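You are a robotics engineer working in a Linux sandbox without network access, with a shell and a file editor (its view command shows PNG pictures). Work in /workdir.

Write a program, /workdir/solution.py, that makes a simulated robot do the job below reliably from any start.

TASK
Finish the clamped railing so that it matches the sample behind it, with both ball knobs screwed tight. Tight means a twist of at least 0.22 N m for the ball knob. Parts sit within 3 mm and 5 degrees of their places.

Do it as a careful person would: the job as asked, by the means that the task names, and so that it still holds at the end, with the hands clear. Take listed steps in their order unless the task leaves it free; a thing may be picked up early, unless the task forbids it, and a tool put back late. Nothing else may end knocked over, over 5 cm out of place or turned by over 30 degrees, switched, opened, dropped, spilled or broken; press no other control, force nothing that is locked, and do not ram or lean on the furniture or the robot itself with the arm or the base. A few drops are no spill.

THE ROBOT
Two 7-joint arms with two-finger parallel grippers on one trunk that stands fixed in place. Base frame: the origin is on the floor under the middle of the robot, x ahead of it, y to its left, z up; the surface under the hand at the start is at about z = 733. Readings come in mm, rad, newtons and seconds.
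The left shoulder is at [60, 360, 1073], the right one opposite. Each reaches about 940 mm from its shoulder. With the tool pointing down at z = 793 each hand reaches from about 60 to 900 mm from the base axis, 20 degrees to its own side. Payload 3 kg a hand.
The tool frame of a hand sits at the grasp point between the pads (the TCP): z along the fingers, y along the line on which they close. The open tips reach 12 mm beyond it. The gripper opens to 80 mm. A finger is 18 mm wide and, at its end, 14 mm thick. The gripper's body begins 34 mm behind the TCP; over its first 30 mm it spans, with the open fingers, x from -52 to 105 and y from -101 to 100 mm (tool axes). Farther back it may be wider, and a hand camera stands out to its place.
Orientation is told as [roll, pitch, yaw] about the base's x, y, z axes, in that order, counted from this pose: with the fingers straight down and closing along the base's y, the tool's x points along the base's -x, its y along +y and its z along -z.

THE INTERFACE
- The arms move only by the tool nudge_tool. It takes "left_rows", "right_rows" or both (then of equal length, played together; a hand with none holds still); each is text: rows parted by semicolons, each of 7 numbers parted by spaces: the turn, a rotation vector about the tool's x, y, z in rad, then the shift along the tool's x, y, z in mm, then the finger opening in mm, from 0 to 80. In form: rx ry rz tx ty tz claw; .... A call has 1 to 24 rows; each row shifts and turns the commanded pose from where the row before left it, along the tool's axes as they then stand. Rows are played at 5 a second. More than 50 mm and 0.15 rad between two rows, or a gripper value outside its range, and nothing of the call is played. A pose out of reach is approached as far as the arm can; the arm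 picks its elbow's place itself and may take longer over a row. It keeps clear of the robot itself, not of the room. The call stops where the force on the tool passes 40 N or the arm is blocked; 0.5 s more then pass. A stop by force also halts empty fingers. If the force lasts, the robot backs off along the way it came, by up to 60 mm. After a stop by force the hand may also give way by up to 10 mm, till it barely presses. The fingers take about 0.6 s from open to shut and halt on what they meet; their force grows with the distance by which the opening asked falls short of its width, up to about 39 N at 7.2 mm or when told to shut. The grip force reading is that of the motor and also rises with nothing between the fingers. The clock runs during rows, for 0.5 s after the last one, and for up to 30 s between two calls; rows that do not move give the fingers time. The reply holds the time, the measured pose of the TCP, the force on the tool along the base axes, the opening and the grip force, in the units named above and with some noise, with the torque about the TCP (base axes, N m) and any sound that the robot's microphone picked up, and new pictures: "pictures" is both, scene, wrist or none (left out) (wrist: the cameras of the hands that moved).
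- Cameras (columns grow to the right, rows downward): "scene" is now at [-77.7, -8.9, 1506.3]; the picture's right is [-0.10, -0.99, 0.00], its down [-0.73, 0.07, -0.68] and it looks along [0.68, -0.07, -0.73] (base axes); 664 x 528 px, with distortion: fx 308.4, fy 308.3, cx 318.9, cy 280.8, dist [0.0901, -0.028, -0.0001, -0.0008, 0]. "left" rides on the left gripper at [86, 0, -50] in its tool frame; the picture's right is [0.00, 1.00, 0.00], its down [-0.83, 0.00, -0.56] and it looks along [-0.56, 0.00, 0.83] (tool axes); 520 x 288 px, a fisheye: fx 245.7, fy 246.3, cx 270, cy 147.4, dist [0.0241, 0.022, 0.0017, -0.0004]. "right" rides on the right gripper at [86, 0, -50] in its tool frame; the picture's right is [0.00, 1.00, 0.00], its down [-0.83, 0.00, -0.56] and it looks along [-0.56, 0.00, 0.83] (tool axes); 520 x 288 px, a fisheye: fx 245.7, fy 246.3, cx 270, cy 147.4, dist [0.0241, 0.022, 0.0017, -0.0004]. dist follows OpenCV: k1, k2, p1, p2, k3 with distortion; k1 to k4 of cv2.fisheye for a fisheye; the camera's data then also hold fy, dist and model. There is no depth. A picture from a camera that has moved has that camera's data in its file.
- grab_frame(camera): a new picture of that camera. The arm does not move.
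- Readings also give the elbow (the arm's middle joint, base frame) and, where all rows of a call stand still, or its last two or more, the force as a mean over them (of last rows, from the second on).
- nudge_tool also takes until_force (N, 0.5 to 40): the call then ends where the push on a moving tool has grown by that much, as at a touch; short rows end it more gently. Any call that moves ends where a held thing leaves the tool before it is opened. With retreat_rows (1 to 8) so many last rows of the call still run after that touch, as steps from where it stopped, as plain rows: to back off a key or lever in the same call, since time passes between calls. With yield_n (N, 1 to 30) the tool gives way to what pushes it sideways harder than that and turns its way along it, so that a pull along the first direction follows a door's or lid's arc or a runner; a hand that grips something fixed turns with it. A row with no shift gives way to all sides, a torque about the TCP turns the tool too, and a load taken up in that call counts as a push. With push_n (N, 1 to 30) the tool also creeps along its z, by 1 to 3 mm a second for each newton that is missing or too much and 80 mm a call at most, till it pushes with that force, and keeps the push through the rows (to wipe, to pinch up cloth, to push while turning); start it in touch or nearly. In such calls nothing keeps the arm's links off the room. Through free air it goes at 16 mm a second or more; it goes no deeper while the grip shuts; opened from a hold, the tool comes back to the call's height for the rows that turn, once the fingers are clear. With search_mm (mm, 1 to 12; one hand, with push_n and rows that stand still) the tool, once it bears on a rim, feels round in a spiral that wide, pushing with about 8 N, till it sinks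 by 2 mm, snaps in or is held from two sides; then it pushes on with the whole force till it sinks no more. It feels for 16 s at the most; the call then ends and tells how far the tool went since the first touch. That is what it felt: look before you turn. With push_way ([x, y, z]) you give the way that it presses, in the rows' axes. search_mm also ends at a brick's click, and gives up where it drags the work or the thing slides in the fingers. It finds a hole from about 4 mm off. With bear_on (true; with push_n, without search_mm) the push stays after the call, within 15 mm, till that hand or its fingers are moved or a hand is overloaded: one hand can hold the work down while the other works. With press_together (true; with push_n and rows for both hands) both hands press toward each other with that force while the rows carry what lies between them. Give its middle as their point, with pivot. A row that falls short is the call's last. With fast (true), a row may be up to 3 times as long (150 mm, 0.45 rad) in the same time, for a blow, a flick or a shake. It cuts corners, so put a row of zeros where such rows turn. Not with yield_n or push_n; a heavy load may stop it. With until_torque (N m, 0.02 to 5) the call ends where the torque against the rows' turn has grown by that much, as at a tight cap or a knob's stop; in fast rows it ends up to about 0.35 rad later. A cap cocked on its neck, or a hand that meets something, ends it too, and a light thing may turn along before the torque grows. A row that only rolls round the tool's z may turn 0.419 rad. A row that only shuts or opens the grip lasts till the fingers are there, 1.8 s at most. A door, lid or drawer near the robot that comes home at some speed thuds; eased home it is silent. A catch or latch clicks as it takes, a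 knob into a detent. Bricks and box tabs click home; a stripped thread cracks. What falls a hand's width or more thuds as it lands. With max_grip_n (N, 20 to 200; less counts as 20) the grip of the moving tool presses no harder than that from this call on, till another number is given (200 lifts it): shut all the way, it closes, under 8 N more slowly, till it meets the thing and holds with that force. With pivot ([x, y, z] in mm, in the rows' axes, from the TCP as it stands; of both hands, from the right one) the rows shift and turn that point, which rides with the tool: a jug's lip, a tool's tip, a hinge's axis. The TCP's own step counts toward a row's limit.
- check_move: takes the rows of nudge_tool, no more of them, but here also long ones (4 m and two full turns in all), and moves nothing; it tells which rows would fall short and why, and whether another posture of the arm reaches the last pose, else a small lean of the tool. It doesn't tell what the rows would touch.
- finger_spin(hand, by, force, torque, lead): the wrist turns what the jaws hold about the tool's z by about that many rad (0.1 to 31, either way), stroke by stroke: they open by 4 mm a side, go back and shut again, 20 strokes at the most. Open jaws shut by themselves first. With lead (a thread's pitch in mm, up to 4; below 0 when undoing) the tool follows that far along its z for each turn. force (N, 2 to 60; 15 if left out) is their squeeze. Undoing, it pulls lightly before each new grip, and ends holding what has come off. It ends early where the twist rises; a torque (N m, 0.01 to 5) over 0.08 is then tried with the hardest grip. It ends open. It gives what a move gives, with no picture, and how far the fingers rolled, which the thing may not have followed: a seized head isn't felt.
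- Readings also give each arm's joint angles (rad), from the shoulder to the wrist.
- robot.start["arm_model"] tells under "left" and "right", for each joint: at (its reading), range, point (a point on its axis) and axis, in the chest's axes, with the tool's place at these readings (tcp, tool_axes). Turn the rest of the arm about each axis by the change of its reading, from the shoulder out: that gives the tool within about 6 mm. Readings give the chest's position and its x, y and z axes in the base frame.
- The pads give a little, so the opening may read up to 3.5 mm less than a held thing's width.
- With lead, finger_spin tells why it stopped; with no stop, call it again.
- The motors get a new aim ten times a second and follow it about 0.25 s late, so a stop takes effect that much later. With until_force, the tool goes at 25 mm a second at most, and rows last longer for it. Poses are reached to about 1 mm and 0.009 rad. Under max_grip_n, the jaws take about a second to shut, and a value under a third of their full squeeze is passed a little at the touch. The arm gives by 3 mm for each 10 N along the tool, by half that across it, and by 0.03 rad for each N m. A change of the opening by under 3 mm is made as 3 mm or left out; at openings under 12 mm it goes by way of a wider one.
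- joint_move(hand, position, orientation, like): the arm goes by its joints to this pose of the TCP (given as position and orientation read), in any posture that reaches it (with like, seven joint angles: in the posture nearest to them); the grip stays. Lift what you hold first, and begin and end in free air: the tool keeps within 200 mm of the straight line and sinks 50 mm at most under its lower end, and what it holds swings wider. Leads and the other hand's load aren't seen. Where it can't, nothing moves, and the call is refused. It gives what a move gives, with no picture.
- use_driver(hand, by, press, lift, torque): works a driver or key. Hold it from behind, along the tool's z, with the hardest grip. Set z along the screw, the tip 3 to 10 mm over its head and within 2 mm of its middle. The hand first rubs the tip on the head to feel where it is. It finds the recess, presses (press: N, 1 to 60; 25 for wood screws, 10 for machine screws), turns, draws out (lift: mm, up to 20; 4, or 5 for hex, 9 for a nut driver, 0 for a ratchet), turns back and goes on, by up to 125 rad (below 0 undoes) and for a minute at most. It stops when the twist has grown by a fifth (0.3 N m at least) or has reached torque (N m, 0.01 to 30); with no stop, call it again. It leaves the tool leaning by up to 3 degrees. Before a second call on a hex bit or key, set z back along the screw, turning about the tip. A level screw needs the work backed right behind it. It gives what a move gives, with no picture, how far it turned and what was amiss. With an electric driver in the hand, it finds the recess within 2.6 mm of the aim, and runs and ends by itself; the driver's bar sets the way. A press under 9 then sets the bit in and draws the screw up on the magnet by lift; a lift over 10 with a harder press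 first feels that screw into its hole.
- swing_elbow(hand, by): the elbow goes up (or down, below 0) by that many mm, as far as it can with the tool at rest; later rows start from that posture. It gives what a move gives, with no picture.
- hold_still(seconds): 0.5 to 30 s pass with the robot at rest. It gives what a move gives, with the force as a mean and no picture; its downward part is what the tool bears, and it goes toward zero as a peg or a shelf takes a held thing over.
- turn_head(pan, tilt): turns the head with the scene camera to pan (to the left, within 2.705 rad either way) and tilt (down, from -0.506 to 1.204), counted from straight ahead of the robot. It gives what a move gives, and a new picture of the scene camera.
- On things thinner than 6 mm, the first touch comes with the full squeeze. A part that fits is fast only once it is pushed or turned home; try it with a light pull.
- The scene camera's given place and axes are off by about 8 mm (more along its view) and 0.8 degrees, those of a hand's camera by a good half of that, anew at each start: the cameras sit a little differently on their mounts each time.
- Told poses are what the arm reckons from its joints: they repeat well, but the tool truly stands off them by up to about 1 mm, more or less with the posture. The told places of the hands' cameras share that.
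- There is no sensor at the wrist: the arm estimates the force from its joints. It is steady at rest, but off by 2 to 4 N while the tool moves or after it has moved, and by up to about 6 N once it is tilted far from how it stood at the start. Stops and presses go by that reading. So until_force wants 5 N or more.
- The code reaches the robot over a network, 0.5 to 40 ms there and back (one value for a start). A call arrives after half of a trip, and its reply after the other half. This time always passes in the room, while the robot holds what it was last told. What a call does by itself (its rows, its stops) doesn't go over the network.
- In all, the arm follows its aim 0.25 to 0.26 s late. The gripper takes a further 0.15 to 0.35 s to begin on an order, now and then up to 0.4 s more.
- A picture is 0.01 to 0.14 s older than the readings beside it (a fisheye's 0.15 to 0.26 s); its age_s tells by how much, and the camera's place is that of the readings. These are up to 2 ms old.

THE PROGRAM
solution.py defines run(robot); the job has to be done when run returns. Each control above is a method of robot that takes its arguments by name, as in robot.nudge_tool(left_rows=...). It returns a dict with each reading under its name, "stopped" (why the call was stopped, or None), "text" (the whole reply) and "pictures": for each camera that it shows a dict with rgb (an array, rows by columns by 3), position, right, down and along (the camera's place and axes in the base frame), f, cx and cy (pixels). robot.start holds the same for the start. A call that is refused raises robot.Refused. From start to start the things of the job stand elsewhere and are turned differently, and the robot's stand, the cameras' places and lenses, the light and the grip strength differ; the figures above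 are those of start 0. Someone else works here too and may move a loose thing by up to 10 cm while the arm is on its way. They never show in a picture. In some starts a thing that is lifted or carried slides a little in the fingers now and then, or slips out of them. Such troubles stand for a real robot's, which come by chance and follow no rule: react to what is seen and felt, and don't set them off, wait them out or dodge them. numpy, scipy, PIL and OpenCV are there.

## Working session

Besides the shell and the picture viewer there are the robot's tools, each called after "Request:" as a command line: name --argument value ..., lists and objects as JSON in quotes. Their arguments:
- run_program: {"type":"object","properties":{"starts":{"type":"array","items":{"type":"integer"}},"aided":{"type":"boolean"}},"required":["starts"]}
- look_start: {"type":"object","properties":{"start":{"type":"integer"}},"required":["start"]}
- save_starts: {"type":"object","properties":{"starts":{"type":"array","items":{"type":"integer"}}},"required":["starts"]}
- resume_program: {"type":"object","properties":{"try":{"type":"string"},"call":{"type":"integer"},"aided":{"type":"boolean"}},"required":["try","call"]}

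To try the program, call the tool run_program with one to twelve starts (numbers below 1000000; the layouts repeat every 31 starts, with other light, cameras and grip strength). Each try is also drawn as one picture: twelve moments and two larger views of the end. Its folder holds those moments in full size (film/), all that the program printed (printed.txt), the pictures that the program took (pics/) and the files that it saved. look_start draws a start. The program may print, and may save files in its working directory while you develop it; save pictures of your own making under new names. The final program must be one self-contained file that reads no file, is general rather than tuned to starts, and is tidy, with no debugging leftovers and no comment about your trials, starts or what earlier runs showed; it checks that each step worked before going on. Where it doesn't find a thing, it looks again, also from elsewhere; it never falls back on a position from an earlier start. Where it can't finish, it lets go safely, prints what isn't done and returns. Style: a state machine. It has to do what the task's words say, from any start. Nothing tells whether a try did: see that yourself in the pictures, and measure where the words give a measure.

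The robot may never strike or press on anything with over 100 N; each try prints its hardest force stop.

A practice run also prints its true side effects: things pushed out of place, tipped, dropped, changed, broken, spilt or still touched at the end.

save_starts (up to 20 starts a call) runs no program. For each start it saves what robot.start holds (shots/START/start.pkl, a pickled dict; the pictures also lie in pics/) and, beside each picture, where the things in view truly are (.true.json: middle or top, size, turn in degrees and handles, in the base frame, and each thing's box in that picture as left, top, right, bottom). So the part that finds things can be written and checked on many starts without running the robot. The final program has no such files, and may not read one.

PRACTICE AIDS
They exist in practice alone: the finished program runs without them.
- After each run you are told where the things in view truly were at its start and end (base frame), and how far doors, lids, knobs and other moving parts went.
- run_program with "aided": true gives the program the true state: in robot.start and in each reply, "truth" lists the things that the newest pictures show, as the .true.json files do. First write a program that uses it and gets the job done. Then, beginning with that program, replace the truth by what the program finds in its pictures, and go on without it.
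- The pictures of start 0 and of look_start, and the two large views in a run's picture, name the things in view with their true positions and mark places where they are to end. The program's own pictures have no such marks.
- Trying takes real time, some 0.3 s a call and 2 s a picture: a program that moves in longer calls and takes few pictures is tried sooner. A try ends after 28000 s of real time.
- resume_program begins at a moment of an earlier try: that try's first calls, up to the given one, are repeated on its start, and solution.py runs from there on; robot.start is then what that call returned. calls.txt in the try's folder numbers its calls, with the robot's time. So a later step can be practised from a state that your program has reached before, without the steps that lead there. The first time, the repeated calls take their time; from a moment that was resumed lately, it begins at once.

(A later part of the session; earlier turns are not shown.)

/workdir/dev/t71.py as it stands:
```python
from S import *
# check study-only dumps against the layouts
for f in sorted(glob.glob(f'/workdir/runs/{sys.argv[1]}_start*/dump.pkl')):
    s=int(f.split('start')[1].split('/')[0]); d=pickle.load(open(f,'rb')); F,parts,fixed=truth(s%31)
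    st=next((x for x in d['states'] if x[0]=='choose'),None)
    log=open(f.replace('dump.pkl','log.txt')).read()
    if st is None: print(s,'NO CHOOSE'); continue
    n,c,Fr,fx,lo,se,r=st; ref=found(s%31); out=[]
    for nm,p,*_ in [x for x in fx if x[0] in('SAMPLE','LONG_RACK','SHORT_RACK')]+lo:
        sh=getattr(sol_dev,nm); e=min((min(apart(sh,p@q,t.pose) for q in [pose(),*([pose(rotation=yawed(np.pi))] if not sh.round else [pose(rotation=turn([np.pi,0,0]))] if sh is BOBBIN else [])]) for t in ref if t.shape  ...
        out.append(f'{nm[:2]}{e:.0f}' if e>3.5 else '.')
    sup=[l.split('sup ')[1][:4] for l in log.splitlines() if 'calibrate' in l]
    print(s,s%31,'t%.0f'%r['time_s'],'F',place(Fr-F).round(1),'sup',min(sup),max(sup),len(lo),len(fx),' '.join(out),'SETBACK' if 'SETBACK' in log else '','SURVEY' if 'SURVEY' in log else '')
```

Request:
run_program --starts '[2015,2016,2017,2018,2019,2020,2021,2022,2023,2024,2025]' --aided true

```text
start 2015: the program ran to its end; ended at 86 s after 42 calls; force stops 0; side effects: none; picture: runs/029_start2015/film.png
truly, at the start (base frame, mm): brown vase baluster middle [463.0, -63.0, 749.0], turned -34.0 degrees; teal bobbin baluster middle [660.0, -410.0, 828.0], turned -90.0 degrees; brown vase baluster middle [792.0, 26.0, 749.0], turned -166.0 degrees; teal bobbin baluster middle [730.0, -410.0, 828.0], turned -90.0 degrees; brown vase baluster middle [820.0, 231.0, 749.0], turned 36.0 degrees; top rail middle [555.0, -91.0, 746.0], turned -84.0 degrees; ball knob middle [497.0, -349.0, 757.0], turned -84.0 degrees; ball knob middle [645.0, -516.0, 757.0], turned -97.0 degrees
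truly, at the end (base frame, mm): brown vase baluster middle [463.0, -63.0, 749.0], turned -34.0 degrees; teal bobbin baluster middle [660.0, -410.0, 828.0], turned -90.0 degrees; brown vase baluster middle [792.0, 26.0, 749.0], turned -166.0 degrees; teal bobbin baluster middle [730.0, -410.0, 828.0], turned -90.0 degrees; brown vase baluster middle [820.0, 231.0, 749.0], turned 36.0 degrees; top rail middle [555.0, -91.0, 746.0], turned -84.0 degrees; ball knob middle [497.0, -349.0, 757.0], turned -84.0 degrees; ball knob middle [645.0, -516.0, 757.0], turned -97.0 degrees

start 2016: the program ran to its end; ended at 91 s after 43 calls; force stops 0; side effects: none; picture: runs/029_start2016/film.png
truly, at the start (base frame, mm): brown vase baluster middle [828.0, 330.0, 749.0], turned -107.0 degrees; teal bobbin baluster middle [660.0, -310.0, 828.0], turned -90.0 degrees; brown vase baluster middle [519.0, 285.0, 749.0], turned -155.0 degrees; teal bobbin baluster middle [730.0, -310.0, 828.0], turned -90.0 degrees; brown vase baluster middle [799.0, -90.0, 749.0], turned -19.0 degrees; top rail middle [561.0, -32.0, 746.0], turned -73.0 degrees; ball knob middle [517.0, -275.0, 757.0], turned -87.0 degrees; ball knob middle [484.0, -357.0, 757.0], turned -65.0 degrees; finished railing sample middle [898.0, -56.0, 892.0], turned -84.0 degrees
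truly, at the end (base frame, mm): brown vase baluster middle [828.0, 330.0, 749.0], turned -107.0 degrees; teal bobbin baluster middle [660.0, -310.0, 828.0], turned -90.0 degrees; brown vase baluster middle [519.0, 285.0, 749.0], turned -155.0 degrees; teal bobbin baluster middle [730.0, -310.0, 828.0], turned -90.0 degrees; brown vase baluster middle [799.0, -90.0, 749.0], turned -19.0 degrees; top rail middle [561.0, -32.0, 746.0], turned -73.0 degrees; ball knob middle [517.0, -275.0, 757.0], turned -87.0 degrees; ball knob middle [484.0, -357.0, 757.0], turned -65.0 degrees

start 2017: the program ran to its end; ended at 87 s after 42 calls; force stops 0; side effects: none; picture: runs/029_start2017/film.png
truly, at the start (base frame, mm): brown vase baluster middle [573.0, 61.0, 749.0], turned -162.0 degrees; teal bobbin baluster middle [760.0, -410.0, 828.0], turned -90.0 degrees; brown vase baluster middle [654.0, 141.0, 749.0], turned 63.0 degrees; teal bobbin baluster middle [830.0, -410.0, 828.0], turned -90.0 degrees; brown vase baluster middle [785.0, 309.0, 749.0], turned -146.0 degrees; top rail middle [644.0, -100.0, 746.0], turned -91.0 degrees; ball knob middle [581.0, -359.0, 757.0], turned 12.0 degrees; ball knob middle [620.0, -459.0, 757.0], turned -52.0 degrees
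truly, at the end (base frame, mm): brown vase baluster middle [573.0, 61.0, 749.0], turned -162.0 degrees; teal bobbin baluster middle [760.0, -410.0, 828.0], turned -90.0 degrees; brown vase baluster middle [654.0, 141.0, 749.0], turned 63.0 degrees; teal bobbin baluster middle [830.0, -410.0, 828.0], turned -90.0 degrees; brown vase baluster middle [785.0, 309.0, 749.0], turned -146.0 degrees; top rail middle [644.0, -100.0, 746.0], turned -91.0 degrees; ball knob middle [581.0, -359.0, 757.0], turned 12.0 degrees; ball knob middle [620.0, -459.0, 757.0], turned -52.0 degrees

start 2018: the program ran to its end; ended at 91 s after 44 calls; force stops 0; side effects: none; picture: runs/029_start2018/film.png
truly, at the start (base frame, mm): brown vase baluster middle [695.0, -42.0, 749.0], turned 178.0 degrees; teal bobbin baluster middle [710.0, -460.0, 828.0], turned -90.0 degrees; brown vase baluster middle [871.0, 199.0, 749.0], turned -97.0 degrees; teal bobbin baluster middle [780.0, -460.0, 828.0], turned -90.0 degrees; brown vase baluster middle [635.0, 227.0, 749.0], turned 121.0 degrees; top rail middle [564.0, -154.0, 746.0], turned 77.0 degrees; ball knob middle [571.0, -432.0, 757.0], turned -98.0 degrees; ball knob middle [479.0, -417.0, 757.0], turned -75.0 degrees
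truly, at the end (base frame, mm): brown vase baluster middle [695.0, -42.0, 749.0], turned 178.0 degrees; teal bobbin baluster middle [710.0, -460.0, 828.0], turned -90.0 degrees; brown vase baluster middle [871.0, 199.0, 749.0], turned -97.0 degrees; teal bobbin baluster middle [780.0, -460.0, 828.0], turned -90.0 degrees; brown vase baluster middle [635.0, 227.0, 749.0], turned 121.0 degrees; top rail middle [564.0, -154.0, 746.0], turned 77.0 degrees; ball knob middle [571.0, -432.0, 757.0], turned -98.0 degrees; ball knob middle [479.0, -417.0, 757.0], turned -75.0 degrees

start 2019: the program ran to its end; ended at 92 s after 44 calls; force stops 0; side effects: none; picture: runs/029_start2019/film.png
truly, at the start (base frame, mm): brown vase baluster middle [523.0, 227.0, 749.0], turned 82.0 degrees; teal bobbin baluster middle [660.0, -310.0, 828.0], turned -90.0 degrees; brown vase baluster middle [735.0, -25.0, 749.0], turned -177.0 degrees; teal bobbin baluster middle [730.0, -310.0, 828.0], turned -90.0 degrees; brown vase baluster middle [418.0, 82.0, 749.0], turned 142.0 degrees; top rail middle [578.0, -30.0, 746.0], turned -89.0 degrees; ball knob middle [467.0, -188.0, 757.0], turned -71.0 degrees; ball knob middle [508.0, -294.0, 757.0], turned -133.0 degrees
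truly, at the end (base frame, mm): brown vase baluster middle [523.0, 227.0, 749.0], turned 82.0 degrees; teal bobbin baluster middle [660.0, -310.0, 828.0], turned -90.0 degrees; brown vase baluster middle [735.0, -25.0, 749.0], turned -177.0 degrees; teal bobbin baluster middle [730.0, -310.0, 828.0], turned -90.0 degrees; brown vase baluster middle [418.0, 82.0, 749.0], turned 142.0 degrees; top rail middle [578.0, -30.0, 746.0], turned -89.0 degrees; ball knob middle [467.0, -188.0, 757.0], turned -71.0 degrees; ball knob middle [508.0, -294.0, 757.0], turned -133.0 degrees

start 2020: the program ran to its end; ended at 87 s after 43 calls; force stops 0; side effects: none; picture: runs/029_start2020/film.png
truly, at the start (base frame, mm): brown vase baluster middle [682.0, -89.0, 760.0], turned -23.0 degrees; teal bobbin baluster middle [760.0, -360.0, 828.0], turned -90.0 degrees; brown vase baluster middle [774.0, 359.0, 749.0], turned -102.0 degrees; teal bobbin baluster middle [830.0, -360.0, 828.0], turned -90.0 degrees; brown vase baluster middle [624.0, 261.0, 749.0], turned -139.0 degrees; top rail middle [634.0, -42.0, 746.0], turned -92.0 degrees; ball knob middle [557.0, -203.0, 757.0], turned 75.0 degrees; ball knob middle [582.0, -339.0, 757.0], turned -63.0 degrees
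truly, at the end (base frame, mm): brown vase baluster middle [682.0, -89.0, 760.0], turned -23.0 degrees; teal bobbin baluster middle [760.0, -360.0, 828.0], turned -90.0 degrees; brown vase baluster middle [774.0, 359.0, 749.0], turned -102.0 degrees; teal bobbin baluster middle [830.0, -360.0, 828.0], turned -90.0 degrees; brown vase baluster middle [624.0, 261.0, 749.0], turned -139.0 degrees; top rail middle [634.0, -42.0, 746.0], turned -92.0 degrees; ball knob middle [557.0, -203.0, 757.0], turned 75.0 degrees; ball knob middle [582.0, -339.0, 757.0], turned -63.0 degrees

start 2021: the program ran to its end; ended at 93 s after 44 calls; force stops 0; side effects: none; picture: runs/029_start2021/film.png
truly, at the start (base frame, mm): brown vase baluster middle [790.0, 386.0, 749.0], turned 42.0 degrees; teal bobbin baluster middle [660.0, -310.0, 828.0], turned -90.0 degrees; brown vase baluster middle [756.0, -22.0, 749.0], turned 19.0 degrees; teal bobbin baluster middle [730.0, -310.0, 828.0], turned -90.0 degrees; brown vase baluster middle [735.0, 382.0, 749.0], turned 57.0 degrees; top rail middle [508.0, 23.0, 746.0], turned 63.0 degrees; ball knob middle [548.0, -237.0, 757.0], turned 175.0 degrees; ball knob middle [468.0, -360.0, 757.0], turned -20.0 degrees
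truly, at the end (base frame, mm): brown vase baluster middle [790.0, 386.0, 749.0], turned 42.0 degrees; teal bobbin baluster middle [660.0, -310.0, 828.0], turned -90.0 degrees; brown vase baluster middle [756.0, -22.0, 749.0], turned 19.0 degrees; teal bobbin baluster middle [730.0, -310.0, 828.0], turned -90.0 degrees; brown vase baluster middle [735.0, 382.0, 749.0], turned 57.0 degrees; top rail middle [508.0, 23.0, 746.0], turned 63.0 degrees; ball knob middle [548.0, -237.0, 757.0], turned 175.0 degrees; ball knob middle [468.0, -360.0, 757.0], turned -20.0 degrees

start 2022: the program ran to its end; ended at 87 s after 42 calls; force stops 0; side effects: none; picture: runs/029_start2022/film.png
truly, at the start (base frame, mm): brown vase baluster middle [840.0, 272.0, 749.0], turned -17.0 degrees; teal bobbin baluster middle [660.0, -210.0, 828.0], turned -90.0 degrees; brown vase baluster middle [837.0, 372.0, 749.0], turned 146.0 degrees; teal bobbin baluster middle [730.0, -210.0, 828.0], turned -90.0 degrees; brown vase baluster middle [497.0, 384.0, 749.0], turned 20.0 degrees; top rail middle [498.0, 105.0, 746.0], turned -121.0 degrees; ball knob middle [571.0, -143.0, 757.0], turned -158.0 degrees; ball knob middle [547.0, -246.0, 757.0], turned -80.0 degrees
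truly, at the end (base frame, mm): brown vase baluster middle [840.0, 272.0, 749.0], turned -17.0 degrees; teal bobbin baluster middle [660.0, -210.0, 828.0], turned -90.0 degrees; brown vase baluster middle [837.0, 372.0, 749.0], turned 146.0 degrees; teal bobbin baluster middle [730.0, -210.0, 828.0], turned -90.0 degrees; brown vase baluster middle [497.0, 384.0, 749.0], turned 20.0 degrees; top rail middle [498.0, 105.0, 746.0], turned -121.0 degrees; ball knob middle [571.0, -143.0, 757.0], turned -158.0 degrees; ball knob middle [547.0, -246.0, 757.0], turned -80.0 degrees

start 2023: the program ran to its end; ended at 88 s after 42 calls; force stops 0; side effects: none; picture: runs/029_start2023/film.png
truly, at the start (base frame, mm): brown vase baluster middle [641.0, 12.0, 749.0], turned 92.0 degrees; teal bobbin baluster middle [710.0, -560.0, 828.0], turned -90.0 degrees; brown vase baluster middle [849.0, -32.0, 749.0], turned 63.0 degrees; teal bobbin baluster middle [780.0, -560.0, 828.0], turned -90.0 degrees; brown vase baluster middle [843.0, -255.0, 749.0], turned 8.0 degrees; top rail middle [595.0, -256.0, 746.0], turned -108.0 degrees; ball knob middle [557.0, -508.0, 757.0], turned -108.0 degrees; ball knob middle [588.0, -599.0, 757.0], turned -131.0 degrees
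truly, at the end (base frame, mm): brown vase baluster middle [641.0, 12.0, 749.0], turned 92.0 degrees; teal bobbin baluster middle [710.0, -560.0, 828.0], turned -90.0 degrees; brown vase baluster middle [849.0, -32.0, 749.0], turned 63.0 degrees; teal bobbin baluster middle [780.0, -560.0, 828.0], turned -90.0 degrees; brown vase baluster middle [843.0, -255.0, 749.0], turned 8.0 degrees; top rail middle [595.0, -256.0, 746.0], turned -108.0 degrees; ball knob middle [557.0, -508.0, 757.0], turned -108.0 degrees; ball knob middle [588.0, -599.0, 757.0], turned -131.0 degrees

start 2024: the program ran to its end; ended at 88 s after 42 calls; force stops 0; side effects: none; picture: runs/029_start2024/film.png
truly, at the start (base frame, mm): brown vase baluster middle [501.0, 292.0, 749.0], turned -103.0 degrees; teal bobbin baluster middle [660.0, -260.0, 828.0], turned -90.0 degrees; brown vase baluster middle [814.0, 128.0, 749.0], turned -117.0 degrees; teal bobbin baluster middle [730.0, -260.0, 828.0], turned -90.0 degrees; brown vase baluster middle [513.0, 389.0, 749.0], turned -22.0 degrees; top rail middle [564.0, 33.0, 746.0], turned 75.0 degrees; ball knob middle [577.0, -241.0, 757.0], turned -94.0 degrees; ball knob middle [461.0, -260.0, 757.0], turned -87.0 degrees
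truly, at the end (base frame, mm): brown vase baluster middle [501.0, 292.0, 749.0], turned -103.0 degrees; teal bobbin baluster middle [660.0, -260.0, 828.0], turned -90.0 degrees; brown vase baluster middle [814.0, 128.0, 749.0], turned -117.0 degrees; teal bobbin baluster middle [730.0, -260.0, 828.0], turned -90.0 degrees; brown vase baluster middle [513.0, 389.0, 749.0], turned -22.0 degrees; top rail middle [564.0, 33.0, 746.0], turned 75.0 degrees; ball knob middle [577.0, -241.0, 757.0], turned -94.0 degrees; ball knob middle [461.0, -260.0, 757.0], turned -87.0 degrees

start 2025: the program ran to its end; ended at 90 s after 43 calls; force stops 0; side effects: none; picture: runs/029_start2025/film.png
truly, at the start (base frame, mm): brown vase baluster middle [626.0, 177.0, 749.0], turned 1.0 degrees; teal bobbin baluster middle [660.0, -310.0, 828.0], turned -90.0 degrees; brown vase baluster middle [823.0, 57.0, 749.0], turned -55.0 degrees; teal bobbin baluster middle [730.0, -310.0, 828.0], turned -90.0 degrees; brown vase baluster middle [779.0, 129.0, 749.0], turned -20.0 degrees; top rail middle [546.0, 6.0, 746.0], turned -76.0 degrees; ball knob middle [543.0, -256.0, 757.0], turned -65.0 degrees; ball knob middle [553.0, -329.0, 757.0], turned 48.0 degrees
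truly, at the end (base frame, mm): brown vase baluster middle [626.0, 177.0, 749.0], turned 1.0 degrees; teal bobbin baluster middle [660.0, -310.0, 828.0], turned -90.0 degrees; brown vase baluster middle [823.0, 57.0, 749.0], turned -55.0 degrees; teal bobbin baluster middle [730.0, -310.0, 828.0], turned -90.0 degrees; brown vase baluster middle [779.0, 129.0, 749.0], turned -20.0 degrees; top rail middle [546.0, 6.0, 746.0], turned -76.0 degrees; ball knob middle [543.0, -256.0, 757.0], turned -65.0 degrees; ball knob middle [553.0, -329.0, 757.0], turned 48.0 degrees
```

```bash
cd /workdir/dev; python3 t71.py 029
```

```text
2015 0 t86 F [ 0.1 -0.4 -0.5] sup 0.90 0.90 8 9 . . . . . . . . . . .  
2016 1 t91 F [-0.4 -0.3  0.6] sup 0.86 0.86 8 9 . . . . . . . . . . .  
2017 2 t87 F [ 0.1 -0.1 -0.7] sup 0.92 0.93 8 9 . . . . . . . . . . .  
2018 3 t91 F [ 0.3 -0.4  0.4] sup 0.40 0.89 8 9 . . . . . . . . . . .  
2019 4 t92 F [0.3 0.5 1. ] sup 0.85 0.85 8 9 . . . . . . . . . . .  
2020 5 t87 F [ 0.2 -0.3 -0.4] sup 0.84 0.84 8 9 . . . . . . . . . . .  
2021 6 t93 F [ 0.2 -0.3 -0.1] sup 0.86 0.86 8 9 . . . . . . . . VA5 . .  
2022 7 t87 F [ 0.1 -0.3 -0.4] sup 0.91 0.91 8 9 . . . . . . . . . . .  
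2023 8 t88 F [ 0.4 -0.4  0.6] sup 0.92 0.92 8 9 . . . . . . . . . . .  
2024 9 t88 F [-0.2 -0.1 -0.3] sup 0.91 0.91 8 9 . . . . . . . . . . .  
2025 10 t90 F [0.4 0.  0.1] sup 0.63 0.92 8 9 . . . . . . . . . . .  
```

Request:
run_program --starts '[2026,2027,2028,2029,2030,2031,2032,2033,2034,2035]' --aided true

```text
start 2026: the program ran to its end; ended at 91 s after 43 calls; force stops 0; side effects: none; picture: runs/030_start2026/film.png
truly, at the start (base frame, mm): brown vase baluster middle [835.0, 125.0, 749.0], turned -168.0 degrees; teal bobbin baluster middle [660.0, -310.0, 828.0], turned -90.0 degrees; brown vase baluster middle [797.0, 35.0, 749.0], turned 28.0 degrees; teal bobbin baluster middle [730.0, -310.0, 828.0], turned -90.0 degrees; brown vase baluster middle [624.0, 371.0, 749.0], turned 85.0 degrees; top rail middle [553.0, 17.0, 746.0], turned -92.0 degrees; ball knob middle [456.0, -241.0, 757.0], turned 137.0 degrees; ball knob middle [470.0, -348.0, 757.0], turned -66.0 degrees
truly, at the end (base frame, mm): brown vase baluster middle [835.0, 125.0, 749.0], turned -168.0 degrees; teal bobbin baluster middle [660.0, -310.0, 828.0], turned -90.0 degrees; brown vase baluster middle [797.0, 35.0, 749.0], turned 28.0 degrees; teal bobbin baluster middle [730.0, -310.0, 828.0], turned -90.0 degrees; brown vase baluster middle [624.0, 371.0, 749.0], turned 85.0 degrees; top rail middle [553.0, 17.0, 746.0], turned -92.0 degrees; ball knob middle [456.0, -241.0, 757.0], turned 137.0 degrees; ball knob middle [470.0, -348.0, 757.0], turned -66.0 degrees

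start 2027: the program ran to its end; ended at 86 s after 41 calls; force stops 0; side effects: none; picture: runs/030_start2027/film.png
truly, at the start (base frame, mm): brown vase baluster middle [611.0, 202.0, 749.0], turned 49.0 degrees; teal bobbin baluster middle [710.0, -360.0, 828.0], turned -90.0 degrees; brown vase baluster middle [795.0, 56.0, 749.0], turned -172.0 degrees; teal bobbin baluster middle [780.0, -360.0, 828.0], turned -90.0 degrees; brown vase baluster middle [674.0, 318.0, 749.0], turned -69.0 degrees; top rail middle [634.0, -59.0, 746.0], turned -90.0 degrees; ball knob middle [571.0, -306.0, 757.0], turned -115.0 degrees; ball knob middle [713.0, -440.0, 757.0], turned -105.0 degrees
truly, at the end (base frame, mm): brown vase baluster middle [611.0, 202.0, 749.0], turned 49.0 degrees; teal bobbin baluster middle [710.0, -360.0, 828.0], turned -90.0 degrees; brown vase baluster middle [795.0, 56.0, 749.0], turned -172.0 degrees; teal bobbin baluster middle [780.0, -360.0, 828.0], turned -90.0 degrees; brown vase baluster middle [674.0, 318.0, 749.0], turned -69.0 degrees; top rail middle [634.0, -59.0, 746.0], turned -90.0 degrees; ball knob middle [571.0, -306.0, 757.0], turned -115.0 degrees; ball knob middle [713.0, -440.0, 757.0], turned -105.0 degrees

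start 2028: the program ran to its end; ended at 183 s after 81 calls; force stops 0; side effects: none; picture: runs/030_start2028/film.png
truly, at the start (base frame, mm): brown vase baluster middle [645.0, -76.0, 749.0], turned 176.0 degrees; teal bobbin baluster middle [660.0, -360.0, 828.0], turned -90.0 degrees; brown vase baluster middle [586.0, 5.0, 760.0], turned 117.0 degrees; teal bobbin baluster middle [730.0, -360.0, 828.0], turned -90.0 degrees; brown vase baluster middle [829.0, 71.0, 749.0], turned -76.0 degrees; top rail middle [532.0, -81.0, 746.0], turned -90.0 degrees; ball knob middle [602.0, -305.0, 757.0], turned -113.0 degrees; ball knob middle [681.0, -458.0, 757.0], turned -68.0 degrees
truly, at the end (base frame, mm): brown vase baluster middle [645.0, -76.0, 749.0], turned 176.0 degrees; teal bobbin baluster middle [660.0, -360.0, 828.0], turned -90.0 degrees; brown vase baluster middle [586.0, 5.0, 760.0], turned 117.0 degrees; teal bobbin baluster middle [730.0, -360.0, 828.0], turned -90.0 degrees; brown vase baluster middle [829.0, 71.0, 749.0], turned -76.0 degrees; top rail middle [532.0, -81.0, 746.0], turned -90.0 degrees; ball knob middle [602.0, -305.0, 757.0], turned -113.0 degrees; ball knob middle [681.0, -458.0, 757.0], turned -68.0 degrees
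Setback: the cameras do not agree on where the frame is.

start 2029: the program ran to its end; ended at 88 s after 44 calls; force stops 0; side effects: none; picture: runs/030_start2029/film.png
truly, at the start (base frame, mm): brown vase baluster middle [492.0, 131.0, 749.0], turned -83.0 degrees; teal bobbin baluster middle [660.0, -410.0, 828.0], turned -90.0 degrees; brown vase baluster middle [589.0, 253.0, 749.0], turned -94.0 degrees; teal bobbin baluster middle [730.0, -410.0, 828.0], turned -90.0 degrees; brown vase baluster middle [712.0, 311.0, 749.0], turned 77.0 degrees; top rail middle [569.0, -82.0, 746.0], turned -85.0 degrees; ball knob middle [507.0, -347.0, 757.0], turned -107.0 degrees; ball knob middle [437.0, -428.0, 757.0], turned -121.0 degrees
truly, at the end (base frame, mm): brown vase baluster middle [492.0, 131.0, 749.0], turned -83.0 degrees; teal bobbin baluster middle [660.0, -410.0, 828.0], turned -90.0 degrees; brown vase baluster middle [589.0, 253.0, 749.0], turned -94.0 degrees; teal bobbin baluster middle [730.0, -410.0, 828.0], turned -90.0 degrees; brown vase baluster middle [712.0, 311.0, 749.0], turned 77.0 degrees; top rail middle [569.0, -82.0, 746.0], turned -85.0 degrees; ball knob middle [507.0, -347.0, 757.0], turned -107.0 degrees; ball knob middle [437.0, -428.0, 757.0], turned -121.0 degrees

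start 2030: the program ran to its end; ended at 87 s after 42 calls; force stops 0; side effects: none; picture: runs/030_start2030/film.png
truly, at the start (base frame, mm): brown vase baluster middle [774.0, 22.0, 749.0], turned -26.0 degrees; teal bobbin baluster middle [660.0, -410.0, 828.0], turned -90.0 degrees; brown vase baluster middle [735.0, 312.0, 749.0], turned -76.0 degrees; teal bobbin baluster middle [730.0, -410.0, 828.0], turned -90.0 degrees; brown vase baluster middle [633.0, -66.0, 749.0], turned 176.0 degrees; top rail middle [511.0, -103.0, 746.0], turned -89.0 degrees; ball knob middle [447.0, -349.0, 757.0], turned -79.0 degrees; ball knob middle [510.0, -452.0, 757.0], turned -124.0 degrees
truly, at the end (base frame, mm): brown vase baluster middle [774.0, 22.0, 749.0], turned -26.0 degrees; teal bobbin baluster middle [660.0, -410.0, 828.0], turned -90.0 degrees; brown vase baluster middle [735.0, 312.0, 749.0], turned -76.0 degrees; teal bobbin baluster middle [730.0, -410.0, 828.0], turned -90.0 degrees; brown vase baluster middle [633.0, -66.0, 749.0], turned 176.0 degrees; top rail middle [511.0, -103.0, 746.0], turned -89.0 degrees; ball knob middle [447.0, -349.0, 757.0], turned -79.0 degrees; ball knob middle [510.0, -452.0, 757.0], turned -124.0 degrees

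start 2031: the program ran to its end; ended at 89 s after 42 calls; force stops 0; side effects: none; picture: runs/030_start2031/film.png
truly, at the start (base frame, mm): brown vase baluster middle [740.0, 80.0, 749.0], turned 177.0 degrees; teal bobbin baluster middle [760.0, -310.0, 828.0], turned -90.0 degrees; brown vase baluster middle [915.0, 368.0, 749.0], turned -125.0 degrees; teal bobbin baluster middle [830.0, -310.0, 828.0], turned -90.0 degrees; brown vase baluster middle [699.0, 247.0, 749.0], turned -73.0 degrees; top rail middle [675.0, 0.0, 746.0], turned -90.0 degrees; ball knob middle [590.0, -185.0, 757.0], turned -124.0 degrees; ball knob middle [569.0, -351.0, 757.0], turned -73.0 degrees
truly, at the end (base frame, mm): brown vase baluster middle [740.0, 80.0, 749.0], turned 177.0 degrees; teal bobbin baluster middle [760.0, -310.0, 828.0], turned -90.0 degrees; brown vase baluster middle [915.0, 368.0, 749.0], turned -125.0 degrees; teal bobbin baluster middle [830.0, -310.0, 828.0], turned -90.0 degrees; brown vase baluster middle [699.0, 247.0, 749.0], turned -73.0 degrees; top rail middle [675.0, 0.0, 746.0], turned -90.0 degrees; ball knob middle [590.0, -185.0, 757.0], turned -124.0 degrees; ball knob middle [569.0, -351.0, 757.0], turned -73.0 degrees

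start 2032: the program ran to its end; ended at 86 s after 42 calls; force stops 0; side effects: none; picture: runs/030_start2032/film.png
truly, at the start (base frame, mm): brown vase baluster middle [468.0, 111.0, 749.0], turned 138.0 degrees; teal bobbin baluster middle [660.0, -410.0, 828.0], turned -90.0 degrees; brown vase baluster middle [554.0, 310.0, 749.0], turned 92.0 degrees; teal bobbin baluster middle [730.0, -410.0, 828.0], turned -90.0 degrees; brown vase baluster middle [497.0, 262.0, 749.0], turned -129.0 degrees; top rail middle [553.0, -96.0, 746.0], turned -95.0 degrees; ball knob middle [590.0, -368.0, 757.0], turned 66.0 degrees; ball knob middle [521.0, -488.0, 757.0], turned 12.0 degrees; finished railing sample middle [910.0, -92.0, 892.0], turned -73.0 degrees
truly, at the end (base frame, mm): brown vase baluster middle [468.0, 111.0, 749.0], turned 138.0 degrees; teal bobbin baluster middle [660.0, -410.0, 828.0], turned -90.0 degrees; brown vase baluster middle [554.0, 310.0, 749.0], turned 92.0 degrees; teal bobbin baluster middle [730.0, -410.0, 828.0], turned -90.0 degrees; brown vase baluster middle [497.0, 262.0, 749.0], turned -129.0 degrees; top rail middle [553.0, -96.0, 746.0], turned -95.0 degrees; ball knob middle [590.0, -368.0, 757.0], turned 66.0 degrees; ball knob middle [521.0, -488.0, 757.0], turned 12.0 degrees

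start 2033: the program ran to its end; ended at 90 s after 44 calls; force stops 0; side effects: none; picture: runs/030_start2033/film.png
truly, at the start (base frame, mm): brown vase baluster middle [617.0, 81.0, 749.0], turned 119.0 degrees; teal bobbin baluster middle [660.0, -460.0, 828.0], turned -90.0 degrees; brown vase baluster middle [541.0, 211.0, 749.0], turned 78.0 degrees; teal bobbin baluster middle [730.0, -460.0, 828.0], turned -90.0 degrees; brown vase baluster middle [626.0, 246.0, 749.0], turned 75.0 degrees; top rail middle [461.0, -85.0, 746.0], turned 127.0 degrees; ball knob middle [454.0, -308.0, 757.0], turned 64.0 degrees; ball knob middle [482.0, -418.0, 757.0], turned -113.0 degrees
truly, at the end (base frame, mm): brown vase baluster middle [617.0, 81.0, 749.0], turned 119.0 degrees; teal bobbin baluster middle [660.0, -460.0, 828.0], turned -90.0 degrees; brown vase baluster middle [541.0, 211.0, 749.0], turned 78.0 degrees; teal bobbin baluster middle [730.0, -460.0, 828.0], turned -90.0 degrees; brown vase baluster middle [626.0, 246.0, 749.0], turned 75.0 degrees; top rail middle [461.0, -85.0, 746.0], turned 127.0 degrees; ball knob middle [454.0, -308.0, 757.0], turned 64.0 degrees; ball knob middle [482.0, -418.0, 757.0], turned -113.0 degrees

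start 2034: the program ran to its end; ended at 89 s after 43 calls; force stops 0; side effects: none; picture: runs/030_start2034/film.png
truly, at the start (base frame, mm): brown vase baluster middle [596.0, 156.0, 749.0], turned -90.0 degrees; teal bobbin baluster middle [660.0, -510.0, 828.0], turned -90.0 degrees; brown vase baluster middle [754.0, 170.0, 749.0], turned -112.0 degrees; teal bobbin baluster middle [730.0, -510.0, 828.0], turned -90.0 degrees; brown vase baluster middle [796.0, 26.0, 749.0], turned -127.0 degrees; top rail middle [511.0, -123.0, 746.0], turned 65.0 degrees; ball knob middle [552.0, -367.0, 757.0], turned -6.0 degrees; ball knob middle [506.0, -434.0, 757.0], turned -146.0 degrees
truly, at the end (base frame, mm): brown vase baluster middle [596.0, 156.0, 749.0], turned -90.0 degrees; teal bobbin baluster middle [660.0, -510.0, 828.0], turned -90.0 degrees; brown vase baluster middle [754.0, 170.0, 749.0], turned -112.0 degrees; teal bobbin baluster middle [730.0, -510.0, 828.0], turned -90.0 degrees; brown vase baluster middle [796.0, 26.0, 749.0], turned -127.0 degrees; top rail middle [511.0, -123.0, 746.0], turned 65.0 degrees; ball knob middle [552.0, -367.0, 757.0], turned -6.0 degrees; ball knob middle [506.0, -434.0, 757.0], turned -146.0 degrees

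start 2035: the program ran to its end; ended at 92 s after 44 calls; force stops 0; side effects: none; picture: runs/030_start2035/film.png
truly, at the start (base frame, mm): brown vase baluster middle [811.0, -13.0, 749.0], turned -168.0 degrees; teal bobbin baluster middle [710.0, -460.0, 828.0], turned -90.0 degrees; brown vase baluster middle [727.0, 108.0, 749.0], turned 95.0 degrees; teal bobbin baluster middle [780.0, -460.0, 828.0], turned -90.0 degrees; brown vase baluster middle [734.0, 255.0, 749.0], turned -78.0 degrees; top rail middle [613.0, -137.0, 746.0], turned -101.0 degrees; ball knob middle [505.0, -327.0, 757.0], turned -77.0 degrees; ball knob middle [583.0, -428.0, 757.0], turned -71.0 degrees
truly, at the end (base frame, mm): brown vase baluster middle [811.0, -13.0, 749.0], turned -168.0 degrees; teal bobbin baluster middle [710.0, -460.0, 828.0], turned -90.0 degrees; brown vase baluster middle [727.0, 108.0, 749.0], turned 95.0 degrees; teal bobbin baluster middle [780.0, -460.0, 828.0], turned -90.0 degrees; brown vase baluster middle [734.0, 255.0, 749.0], turned -78.0 degrees; top rail middle [613.0, -137.0, 746.0], turned -101.0 degrees; ball knob middle [505.0, -327.0, 757.0], turned -77.0 degrees; ball knob middle [583.0, -428.0, 757.0], turned -71.0 degrees
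```

Request:
run_program --starts '[2036,2037,2038,2039,2040,2041,2042,2043,2044,2045]' --aided true

```text
start 2036: the program ran to its end; ended at 83 s after 43 calls; force stops 0; side effects: none; picture: runs/031_start2036/film.png
truly, at the start (base frame, mm): brown vase baluster middle [819.0, -222.0, 749.0], turned -64.0 degrees; teal bobbin baluster middle [660.0, -710.0, 828.0], turned -90.0 degrees; brown vase baluster middle [638.0, -215.0, 749.0], turned 149.0 degrees; teal bobbin baluster middle [730.0, -710.0, 828.0], turned -90.0 degrees; brown vase baluster middle [814.0, -58.0, 749.0], turned 51.0 degrees; top rail middle [532.0, -338.0, 746.0], turned -79.0 degrees; ball knob middle [424.0, -552.0, 757.0], turned 60.0 degrees; ball knob middle [515.0, -787.0, 757.0], turned 85.0 degrees
truly, at the end (base frame, mm): brown vase baluster middle [819.0, -222.0, 749.0], turned -64.0 degrees; teal bobbin baluster middle [660.0, -710.0, 828.0], turned -90.0 degrees; brown vase baluster middle [638.0, -215.0, 749.0], turned 149.0 degrees; teal bobbin baluster middle [730.0, -710.0, 828.0], turned -90.0 degrees; brown vase baluster middle [814.0, -58.0, 749.0], turned 51.0 degrees; top rail middle [532.0, -338.0, 746.0], turned -79.0 degrees; ball knob middle [424.0, -552.0, 757.0], turned 60.0 degrees; ball knob middle [515.0, -787.0, 757.0], turned 85.0 degrees

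start 2037: the program ran to its end; ended at 86 s after 42 calls; force stops 0; side effects: none; picture: runs/031_start2037/film.png
truly, at the start (base frame, mm): brown vase baluster middle [756.0, 82.0, 749.0], turned 174.0 degrees; teal bobbin baluster middle [660.0, -410.0, 828.0], turned -90.0 degrees; brown vase baluster middle [826.0, 183.0, 749.0], turned -142.0 degrees; teal bobbin baluster middle [730.0, -410.0, 828.0], turned -90.0 degrees; brown vase baluster middle [651.0, 309.0, 749.0], turned -112.0 degrees; top rail middle [502.0, -119.0, 746.0], turned 74.0 degrees; ball knob middle [511.0, -389.0, 757.0], turned -107.0 degrees; ball knob middle [522.0, -487.0, 757.0], turned -119.0 degrees
truly, at the end (base frame, mm): brown vase baluster middle [756.0, 82.0, 749.0], turned 174.0 degrees; teal bobbin baluster middle [660.0, -410.0, 828.0], turned -90.0 degrees; brown vase baluster middle [826.0, 183.0, 749.0], turned -142.0 degrees; teal bobbin baluster middle [730.0, -410.0, 828.0], turned -90.0 degrees; brown vase baluster middle [651.0, 309.0, 749.0], turned -112.0 degrees; top rail middle [502.0, -119.0, 746.0], turned 74.0 degrees; ball knob middle [511.0, -389.0, 757.0], turned -107.0 degrees; ball knob middle [522.0, -487.0, 757.0], turned -119.0 degrees

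start 2038: the program ran to its end; ended at 90 s after 43 calls; force stops 0; side effects: none; picture: runs/031_start2038/film.png
truly, at the start (base frame, mm): brown vase baluster middle [775.0, 397.0, 749.0], turned -133.0 degrees; teal bobbin baluster middle [660.0, -310.0, 828.0], turned -90.0 degrees; brown vase baluster middle [659.0, 410.0, 749.0], turned 72.0 degrees; teal bobbin baluster middle [730.0, -310.0, 828.0], turned -90.0 degrees; brown vase baluster middle [806.0, 85.0, 749.0], turned 82.0 degrees; top rail middle [534.0, 91.0, 746.0], turned -109.0 degrees; ball knob middle [519.0, -207.0, 757.0], turned -90.0 degrees; ball knob middle [590.0, -310.0, 757.0], turned -74.0 degrees
truly, at the end (base frame, mm): brown vase baluster middle [775.0, 397.0, 749.0], turned -133.0 degrees; teal bobbin baluster middle [660.0, -310.0, 828.0], turned -90.0 degrees; brown vase baluster middle [659.0, 410.0, 749.0], turned 72.0 degrees; teal bobbin baluster middle [730.0, -310.0, 828.0], turned -90.0 degrees; brown vase baluster middle [806.0, 85.0, 749.0], turned 82.0 degrees; top rail middle [534.0, 91.0, 746.0], turned -109.0 degrees; ball knob middle [519.0, -207.0, 757.0], turned -90.0 degrees; ball knob middle [590.0, -310.0, 757.0], turned -74.0 degrees

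start 2039: the program ran to its end; ended at 82 s after 43 calls; force stops 0; side effects: none; picture: runs/031_start2039/film.png
truly, at the start (base frame, mm): brown vase baluster middle [799.0, -102.0, 749.0], turned 102.0 degrees; teal bobbin baluster middle [710.0, -660.0, 828.0], turned -90.0 degrees; brown vase baluster middle [570.0, -9.0, 749.0], turned -46.0 degrees; teal bobbin baluster middle [780.0, -660.0, 828.0], turned -90.0 degrees; brown vase baluster middle [805.0, -265.0, 749.0], turned -175.0 degrees; top rail middle [625.0, -326.0, 746.0], turned 79.0 degrees; ball knob middle [549.0, -609.0, 757.0], turned -93.0 degrees; ball knob middle [623.0, -746.0, 757.0], turned 24.0 degrees
truly, at the end (base frame, mm): brown vase baluster middle [799.0, -102.0, 749.0], turned 102.0 degrees; teal bobbin baluster middle [710.0, -660.0, 828.0], turned -90.0 degrees; brown vase baluster middle [570.0, -9.0, 749.0], turned -46.0 degrees; teal bobbin baluster middle [780.0, -660.0, 828.0], turned -90.0 degrees; brown vase baluster middle [805.0, -265.0, 749.0], turned -175.0 degrees; top rail middle [625.0, -326.0, 746.0], turned 79.0 degrees; ball knob middle [549.0, -609.0, 757.0], turned -93.0 degrees; ball knob middle [623.0, -746.0, 757.0], turned 24.0 degrees

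start 2040: the program ran to its end; ended at 89 s after 43 calls; force stops 0; side effects: none; picture: runs/031_start2040/film.png
truly, at the start (base frame, mm): brown vase baluster middle [728.0, 306.0, 749.0], turned -48.0 degrees; teal bobbin baluster middle [760.0, -410.0, 828.0], turned -90.0 degrees; brown vase baluster middle [613.0, 11.0, 749.0], turned 174.0 degrees; teal bobbin baluster middle [830.0, -410.0, 828.0], turned -90.0 degrees; brown vase baluster middle [855.0, -22.0, 749.0], turned -13.0 degrees; top rail middle [699.0, -35.0, 746.0], turned -95.0 degrees; ball knob middle [577.0, -239.0, 757.0], turned -112.0 degrees; ball knob middle [632.0, -490.0, 757.0], turned -128.0 degrees
truly, at the end (base frame, mm): brown vase baluster middle [728.0, 306.0, 749.0], turned -48.0 degrees; teal bobbin baluster middle [760.0, -410.0, 828.0], turned -90.0 degrees; brown vase baluster middle [613.0, 11.0, 749.0], turned 174.0 degrees; teal bobbin baluster middle [830.0, -410.0, 828.0], turned -90.0 degrees; brown vase baluster middle [855.0, -22.0, 749.0], turned -13.0 degrees; top rail middle [699.0, -35.0, 746.0], turned -95.0 degrees; ball knob middle [577.0, -239.0, 757.0], turned -112.0 degrees; ball knob middle [632.0, -490.0, 757.0], turned -128.0 degrees

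start 2041: the program ran to its end; ended at 96 s after 46 calls; force stops 0; side effects: none; picture: runs/031_start2041/film.png
truly, at the start (base frame, mm): brown vase baluster middle [829.0, 329.0, 749.0], turned -120.0 degrees; teal bobbin baluster middle [660.0, -310.0, 828.0], turned -90.0 degrees; brown vase baluster middle [572.0, 81.0, 760.0], turned -24.0 degrees; teal bobbin baluster middle [730.0, -310.0, 828.0], turned -90.0 degrees; brown vase baluster middle [802.0, 91.0, 749.0], turned 173.0 degrees; top rail middle [526.0, -3.0, 746.0], turned -79.0 degrees; ball knob middle [572.0, -250.0, 757.0], turned -102.0 degrees; ball knob middle [655.0, -373.0, 757.0], turned -89.0 degrees
truly, at the end (base frame, mm): brown vase baluster middle [829.0, 329.0, 749.0], turned -120.0 degrees; teal bobbin baluster middle [660.0, -310.0, 828.0], turned -90.0 degrees; brown vase baluster middle [572.0, 81.0, 760.0], turned -24.0 degrees; teal bobbin baluster middle [730.0, -310.0, 828.0], turned -90.0 degrees; brown vase baluster middle [802.0, 91.0, 749.0], turned 173.0 degrees; top rail middle [526.0, -3.0, 746.0], turned -79.0 degrees; ball knob middle [572.0, -250.0, 757.0], turned -102.0 degrees; ball knob middle [655.0, -373.0, 757.0], turned -89.0 degrees

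start 2042: the program ran to its end; ended at 88 s after 42 calls; force stops 0; side effects: none; picture: runs/031_start2042/film.png
truly, at the start (base frame, mm): brown vase baluster middle [668.0, 274.0, 749.0], turned 92.0 degrees; teal bobbin baluster middle [710.0, -310.0, 828.0], turned -90.0 degrees; brown vase baluster middle [508.0, 210.0, 749.0], turned 125.0 degrees; teal bobbin baluster middle [780.0, -310.0, 828.0], turned -90.0 degrees; brown vase baluster middle [811.0, 18.0, 749.0], turned 9.0 degrees; top rail middle [586.0, 30.0, 746.0], turned -88.0 degrees; ball knob middle [616.0, -264.0, 757.0], turned -95.0 degrees; ball knob middle [601.0, -362.0, 757.0], turned -142.0 degrees
truly, at the end (base frame, mm): brown vase baluster middle [668.0, 274.0, 749.0], turned 92.0 degrees; teal bobbin baluster middle [710.0, -310.0, 828.0], turned -90.0 degrees; brown vase baluster middle [508.0, 210.0, 749.0], turned 125.0 degrees; teal bobbin baluster middle [780.0, -310.0, 828.0], turned -90.0 degrees; brown vase baluster middle [811.0, 18.0, 749.0], turned 9.0 degrees; top rail middle [586.0, 30.0, 746.0], turned -88.0 degrees; ball knob middle [616.0, -264.0, 757.0], turned -95.0 degrees; ball knob middle [601.0, -362.0, 757.0], turned -142.0 degrees

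start 2043: the program ran to its end; ended at 92 s after 44 calls; force stops 0; side effects: none; picture: runs/031_start2043/film.png
truly, at the start (base frame, mm): brown vase baluster middle [614.0, 404.0, 749.0], turned 63.0 degrees; teal bobbin baluster middle [660.0, -310.0, 828.0], turned -90.0 degrees; brown vase baluster middle [839.0, 292.0, 749.0], turned -4.0 degrees; teal bobbin baluster middle [730.0, -310.0, 828.0], turned -90.0 degrees; brown vase baluster middle [640.0, 4.0, 749.0], turned -180.0 degrees; top rail middle [566.0, 61.0, 746.0], turned -90.0 degrees; ball knob middle [572.0, -275.0, 757.0], turned -82.0 degrees; ball knob middle [488.0, -270.0, 757.0], turned -106.0 degrees
truly, at the end (base frame, mm): brown vase baluster middle [614.0, 404.0, 749.0], turned 63.0 degrees; teal bobbin baluster middle [660.0, -310.0, 828.0], turned -90.0 degrees; brown vase baluster middle [839.0, 292.0, 749.0], turned -4.0 degrees; teal bobbin baluster middle [730.0, -310.0, 828.0], turned -90.0 degrees; brown vase baluster middle [640.0, 4.0, 749.0], turned -180.0 degrees; top rail middle [566.0, 61.0, 746.0], turned -90.0 degrees; ball knob middle [572.0, -275.0, 757.0], turned -82.0 degrees; ball knob middle [488.0, -270.0, 757.0], turned -106.0 degrees

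start 2044: the program ran to its end; ended at 86 s after 43 calls; force stops 0; side effects: none; picture: runs/031_start2044/film.png
truly, at the start (base frame, mm): brown vase baluster middle [740.0, 201.0, 749.0], turned 69.0 degrees; teal bobbin baluster middle [660.0, -510.0, 828.0], turned -90.0 degrees; brown vase baluster middle [768.0, -110.0, 749.0], turned 28.0 degrees; teal bobbin baluster middle [730.0, -510.0, 828.0], turned -90.0 degrees; brown vase baluster middle [838.0, 47.0, 749.0], turned 165.0 degrees; top rail middle [542.0, -216.0, 746.0], turned -82.0 degrees; ball knob middle [538.0, -471.0, 757.0], turned -117.0 degrees; ball knob middle [588.0, -564.0, 757.0], turned -79.0 degrees
truly, at the end (base frame, mm): brown vase baluster middle [740.0, 201.0, 749.0], turned 69.0 degrees; teal bobbin baluster middle [660.0, -510.0, 828.0], turned -90.0 degrees; brown vase baluster middle [768.0, -110.0, 749.0], turned 28.0 degrees; teal bobbin baluster middle [730.0, -510.0, 828.0], turned -90.0 degrees; brown vase baluster middle [838.0, 47.0, 749.0], turned 165.0 degrees; top rail middle [542.0, -216.0, 746.0], turned -82.0 degrees; ball knob middle [538.0, -471.0, 757.0], turned -117.0 degrees; ball knob middle [588.0, -564.0, 757.0], turned -79.0 degrees

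start 2045: the program ran to its end; ended at 88 s after 42 calls; force stops 0; side effects: none; picture: runs/031_start2045/film.png
truly, at the start (base frame, mm): brown vase baluster middle [565.0, 369.0, 749.0], turned -37.0 degrees; teal bobbin baluster middle [660.0, -360.0, 828.0], turned -90.0 degrees; brown vase baluster middle [834.0, 298.0, 749.0], turned -151.0 degrees; teal bobbin baluster middle [730.0, -360.0, 828.0], turned -90.0 degrees; brown vase baluster middle [615.0, 5.0, 759.0], turned -163.0 degrees; top rail middle [553.0, -19.0, 746.0], turned -85.0 degrees; ball knob middle [559.0, -345.0, 757.0], turned -51.0 degrees; ball knob middle [455.0, -405.0, 757.0], turned 20.0 degrees
truly, at the end (base frame, mm): brown vase baluster middle [565.0, 369.0, 749.0], turned -37.0 degrees; teal bobbin baluster middle [660.0, -360.0, 828.0], turned -90.0 degrees; brown vase baluster middle [834.0, 298.0, 749.0], turned -151.0 degrees; teal bobbin baluster middle [730.0, -360.0, 828.0], turned -90.0 degrees; brown vase baluster middle [615.0, 5.0, 759.0], turned -163.0 degrees; top rail middle [553.0, -19.0, 746.0], turned -85.0 degrees; ball knob middle [559.0, -345.0, 757.0], turned -51.0 degrees; ball knob middle [455.0, -405.0, 757.0], turned 20.0 degrees
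```

```bash
cd /workdir/dev; export OMP_NUM_THREADS=1 OPENBLAS_NUM_THREADS=1; python3 t71.py 030; python3 t71.py 031; grep -E "calibrate|SETBACK" ../runs/030_start2028/log.txt | sed 's/\[[0-9, ]*\] sup/sup/' | cut -c1-130
```

```text
2026 11 t91 F [ 0.2 -0.  -0.1] sup 0.90 0.90 8 9 . . . . . . . . . . .  
2027 12 t86 F [ 0.4 -0.2  0. ] sup 0.90 0.90 8 9 . . . . . . . . . . .  
2028 13 t183 F [-0.3 -0.2 -0.3] sup 0.54 0.86 8 9 . . . . . . . . . . . SETBACK 
2029 14 t88 F [-0.   0.2 -0.6] sup 0.89 0.89 8 9 . . . . . . . . . . .  
2030 15 t87 F [ 0.5 -0.5 -0.5] sup 0.83 0.83 8 9 . . . . . . . . . . .  
2031 16 t89 F [ 0.1 -0.1 -0.2] sup 0.89 0.89 8 9 . . . . . . . . . . .  
2032 17 t86 F [ 0.3 -0.1  0.3] sup 0.90 0.90 8 9 . . . . . . . . . . .  
2033 18 t90 F [ 0.2 -0.3  0.4] sup 0.94 0.94 8 9 . . . . . . . . . . .  
2034 19 t89 F [ 0.7  0.  -0.6] sup 0.89 0.89 8 9 . . . . . . . . . . .  
2035 20 t92 F [-0.  -0.   0.2] sup 0.86 0.86 8 9 . . . . . . . . . . .  
2036 21 t83 F [ 0.3  0.1 -1.7] sup 0.94 0.94 8 9 . . . . . . . . . . .  
2037 22 t86 F [0.1 0.  0.7] sup 0.84 0.85 8 9 . . . . . . . . . . .  
2038 23 t90 F [ 0.2 -0.  -0.8] sup 0.87 0.88 8 9 . . . . . . . . . . .  
2039 24 t82 F [ 0.8 -0.1 -0.4] sup 0.88 0.89 8 9 . . . . . . . . . . .  
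2040 25 t89 F [0.1 0.5 0.2] sup 0.89 0.89 8 9 . . . . . . . . . . .  
2041 26 t96 F [-0.  -0.1  0.5] sup 0.82 0.82 8 9 SA4 . . . . . . . . . .  
2042 27 t88 F [ 0.2 -0.6  0.1] sup 0.87 0.88 8 9 . . . . . . . . . . .  
2043 28 t92 F [ 0.2  0.1 -0.1] sup 0.88 0.88 8 9 . . . . . . . . . . .  
2044 29 t86 F [ 0.3 -0.7  0.1] sup 0.92 0.92 8 9 . . . . . . . . . . .  
2045 30 t88 F [0.1 0.3 0.6] sup 0.88 0.88 8 9 . . . . . . . . . . .  
[94s c43]       fit#0 calibrate FRAME sup 0.54 n 2099 err 0.4 moved [13.4 14.2  0.4] 36.7
[94s c43]       fit#1 calibrate FRAME sup 0.54 n 2097 err 0.4 moved [13.4  2.2  0.4] 33.1
[94s c43]       fit#2 calibrate FRAME sup 0.54 n 2098 err 0.4 moved [13.4 -9.8  0.4] 33.7
[94s c43]       fit#3 calibrate FRAME sup 0.54 n 2097 err 0.4 moved [ 1.4 14.2  0.4] 26.6
[94s c43]       fit#4 calibrate FRAME sup 0.54 n 2099 err 0.4 moved [1.4 2.2 0.4] 21.4
[94s c43]       fit#5 calibrate FRAME sup 0.54 n 2098 err 0.4 moved [ 1.4 -9.8  0.4] 22.3
[94s c43]       fit#6 calibrate FRAME sup 0.54 n 2098 err 0.4 moved [-10.6  14.2   0.4] 22.0
[94s c43]       fit#7 calibrate FRAME sup 0.54 n 2098 err 0.4 moved [-10.6   2.2   0.4] 17.1
[94s c43]       fit#8 calibrate FRAME sup 0.54 n 2096 err 0.4 moved [-10.6  -9.8   0.4] 19.6
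[94s c43] SETBACK the cameras do not agree on where the frame is
[183s c81]       fit#9 calibrate FRAME sup 0.86 n 3310 err 0.3 moved [12.  11.7  1.4] 16.9
[183s c81]       fit#10 calibrate FRAME sup 0.86 n 3310 err 0.3 moved [12.  -0.3  1.4] 12.1
[183s c81]       fit#11 calibrate FRAME sup 0.86 n 3310 err 0.3 moved [ 12.  -12.3   1.4] 17.6
[183s c81]       fit#12 calibrate FRAME sup 0.86 n 3310 err 0.3 moved [-0.  11.7  1.4] 12.0
[183s c81]       fit#13 calibrate FRAME sup 0.86 n 3310 err 0.3 moved [-0.  -0.3  1.4] 2.1
[183s c81]       fit#14 calibrate FRAME sup 0.86 n 3312 err 0.3 moved [ -0.  -12.3   1.4] 13.0
[183s c81]       fit#15 calibrate FRAME sup 0.86 n 3309 err 0.3 moved [-12.   11.7   1.4] 17.1
[183s c81]       fit#16 calibrate FRAME sup 0.86 n 3310 err 0.3 moved [-12.   -0.3   1.4] 12.3
[183s c81]       fit#17 calibrate FRAME sup 0.86 n 3310 err 0.3 moved [-12.  -12.3   1.4] 17.8
```

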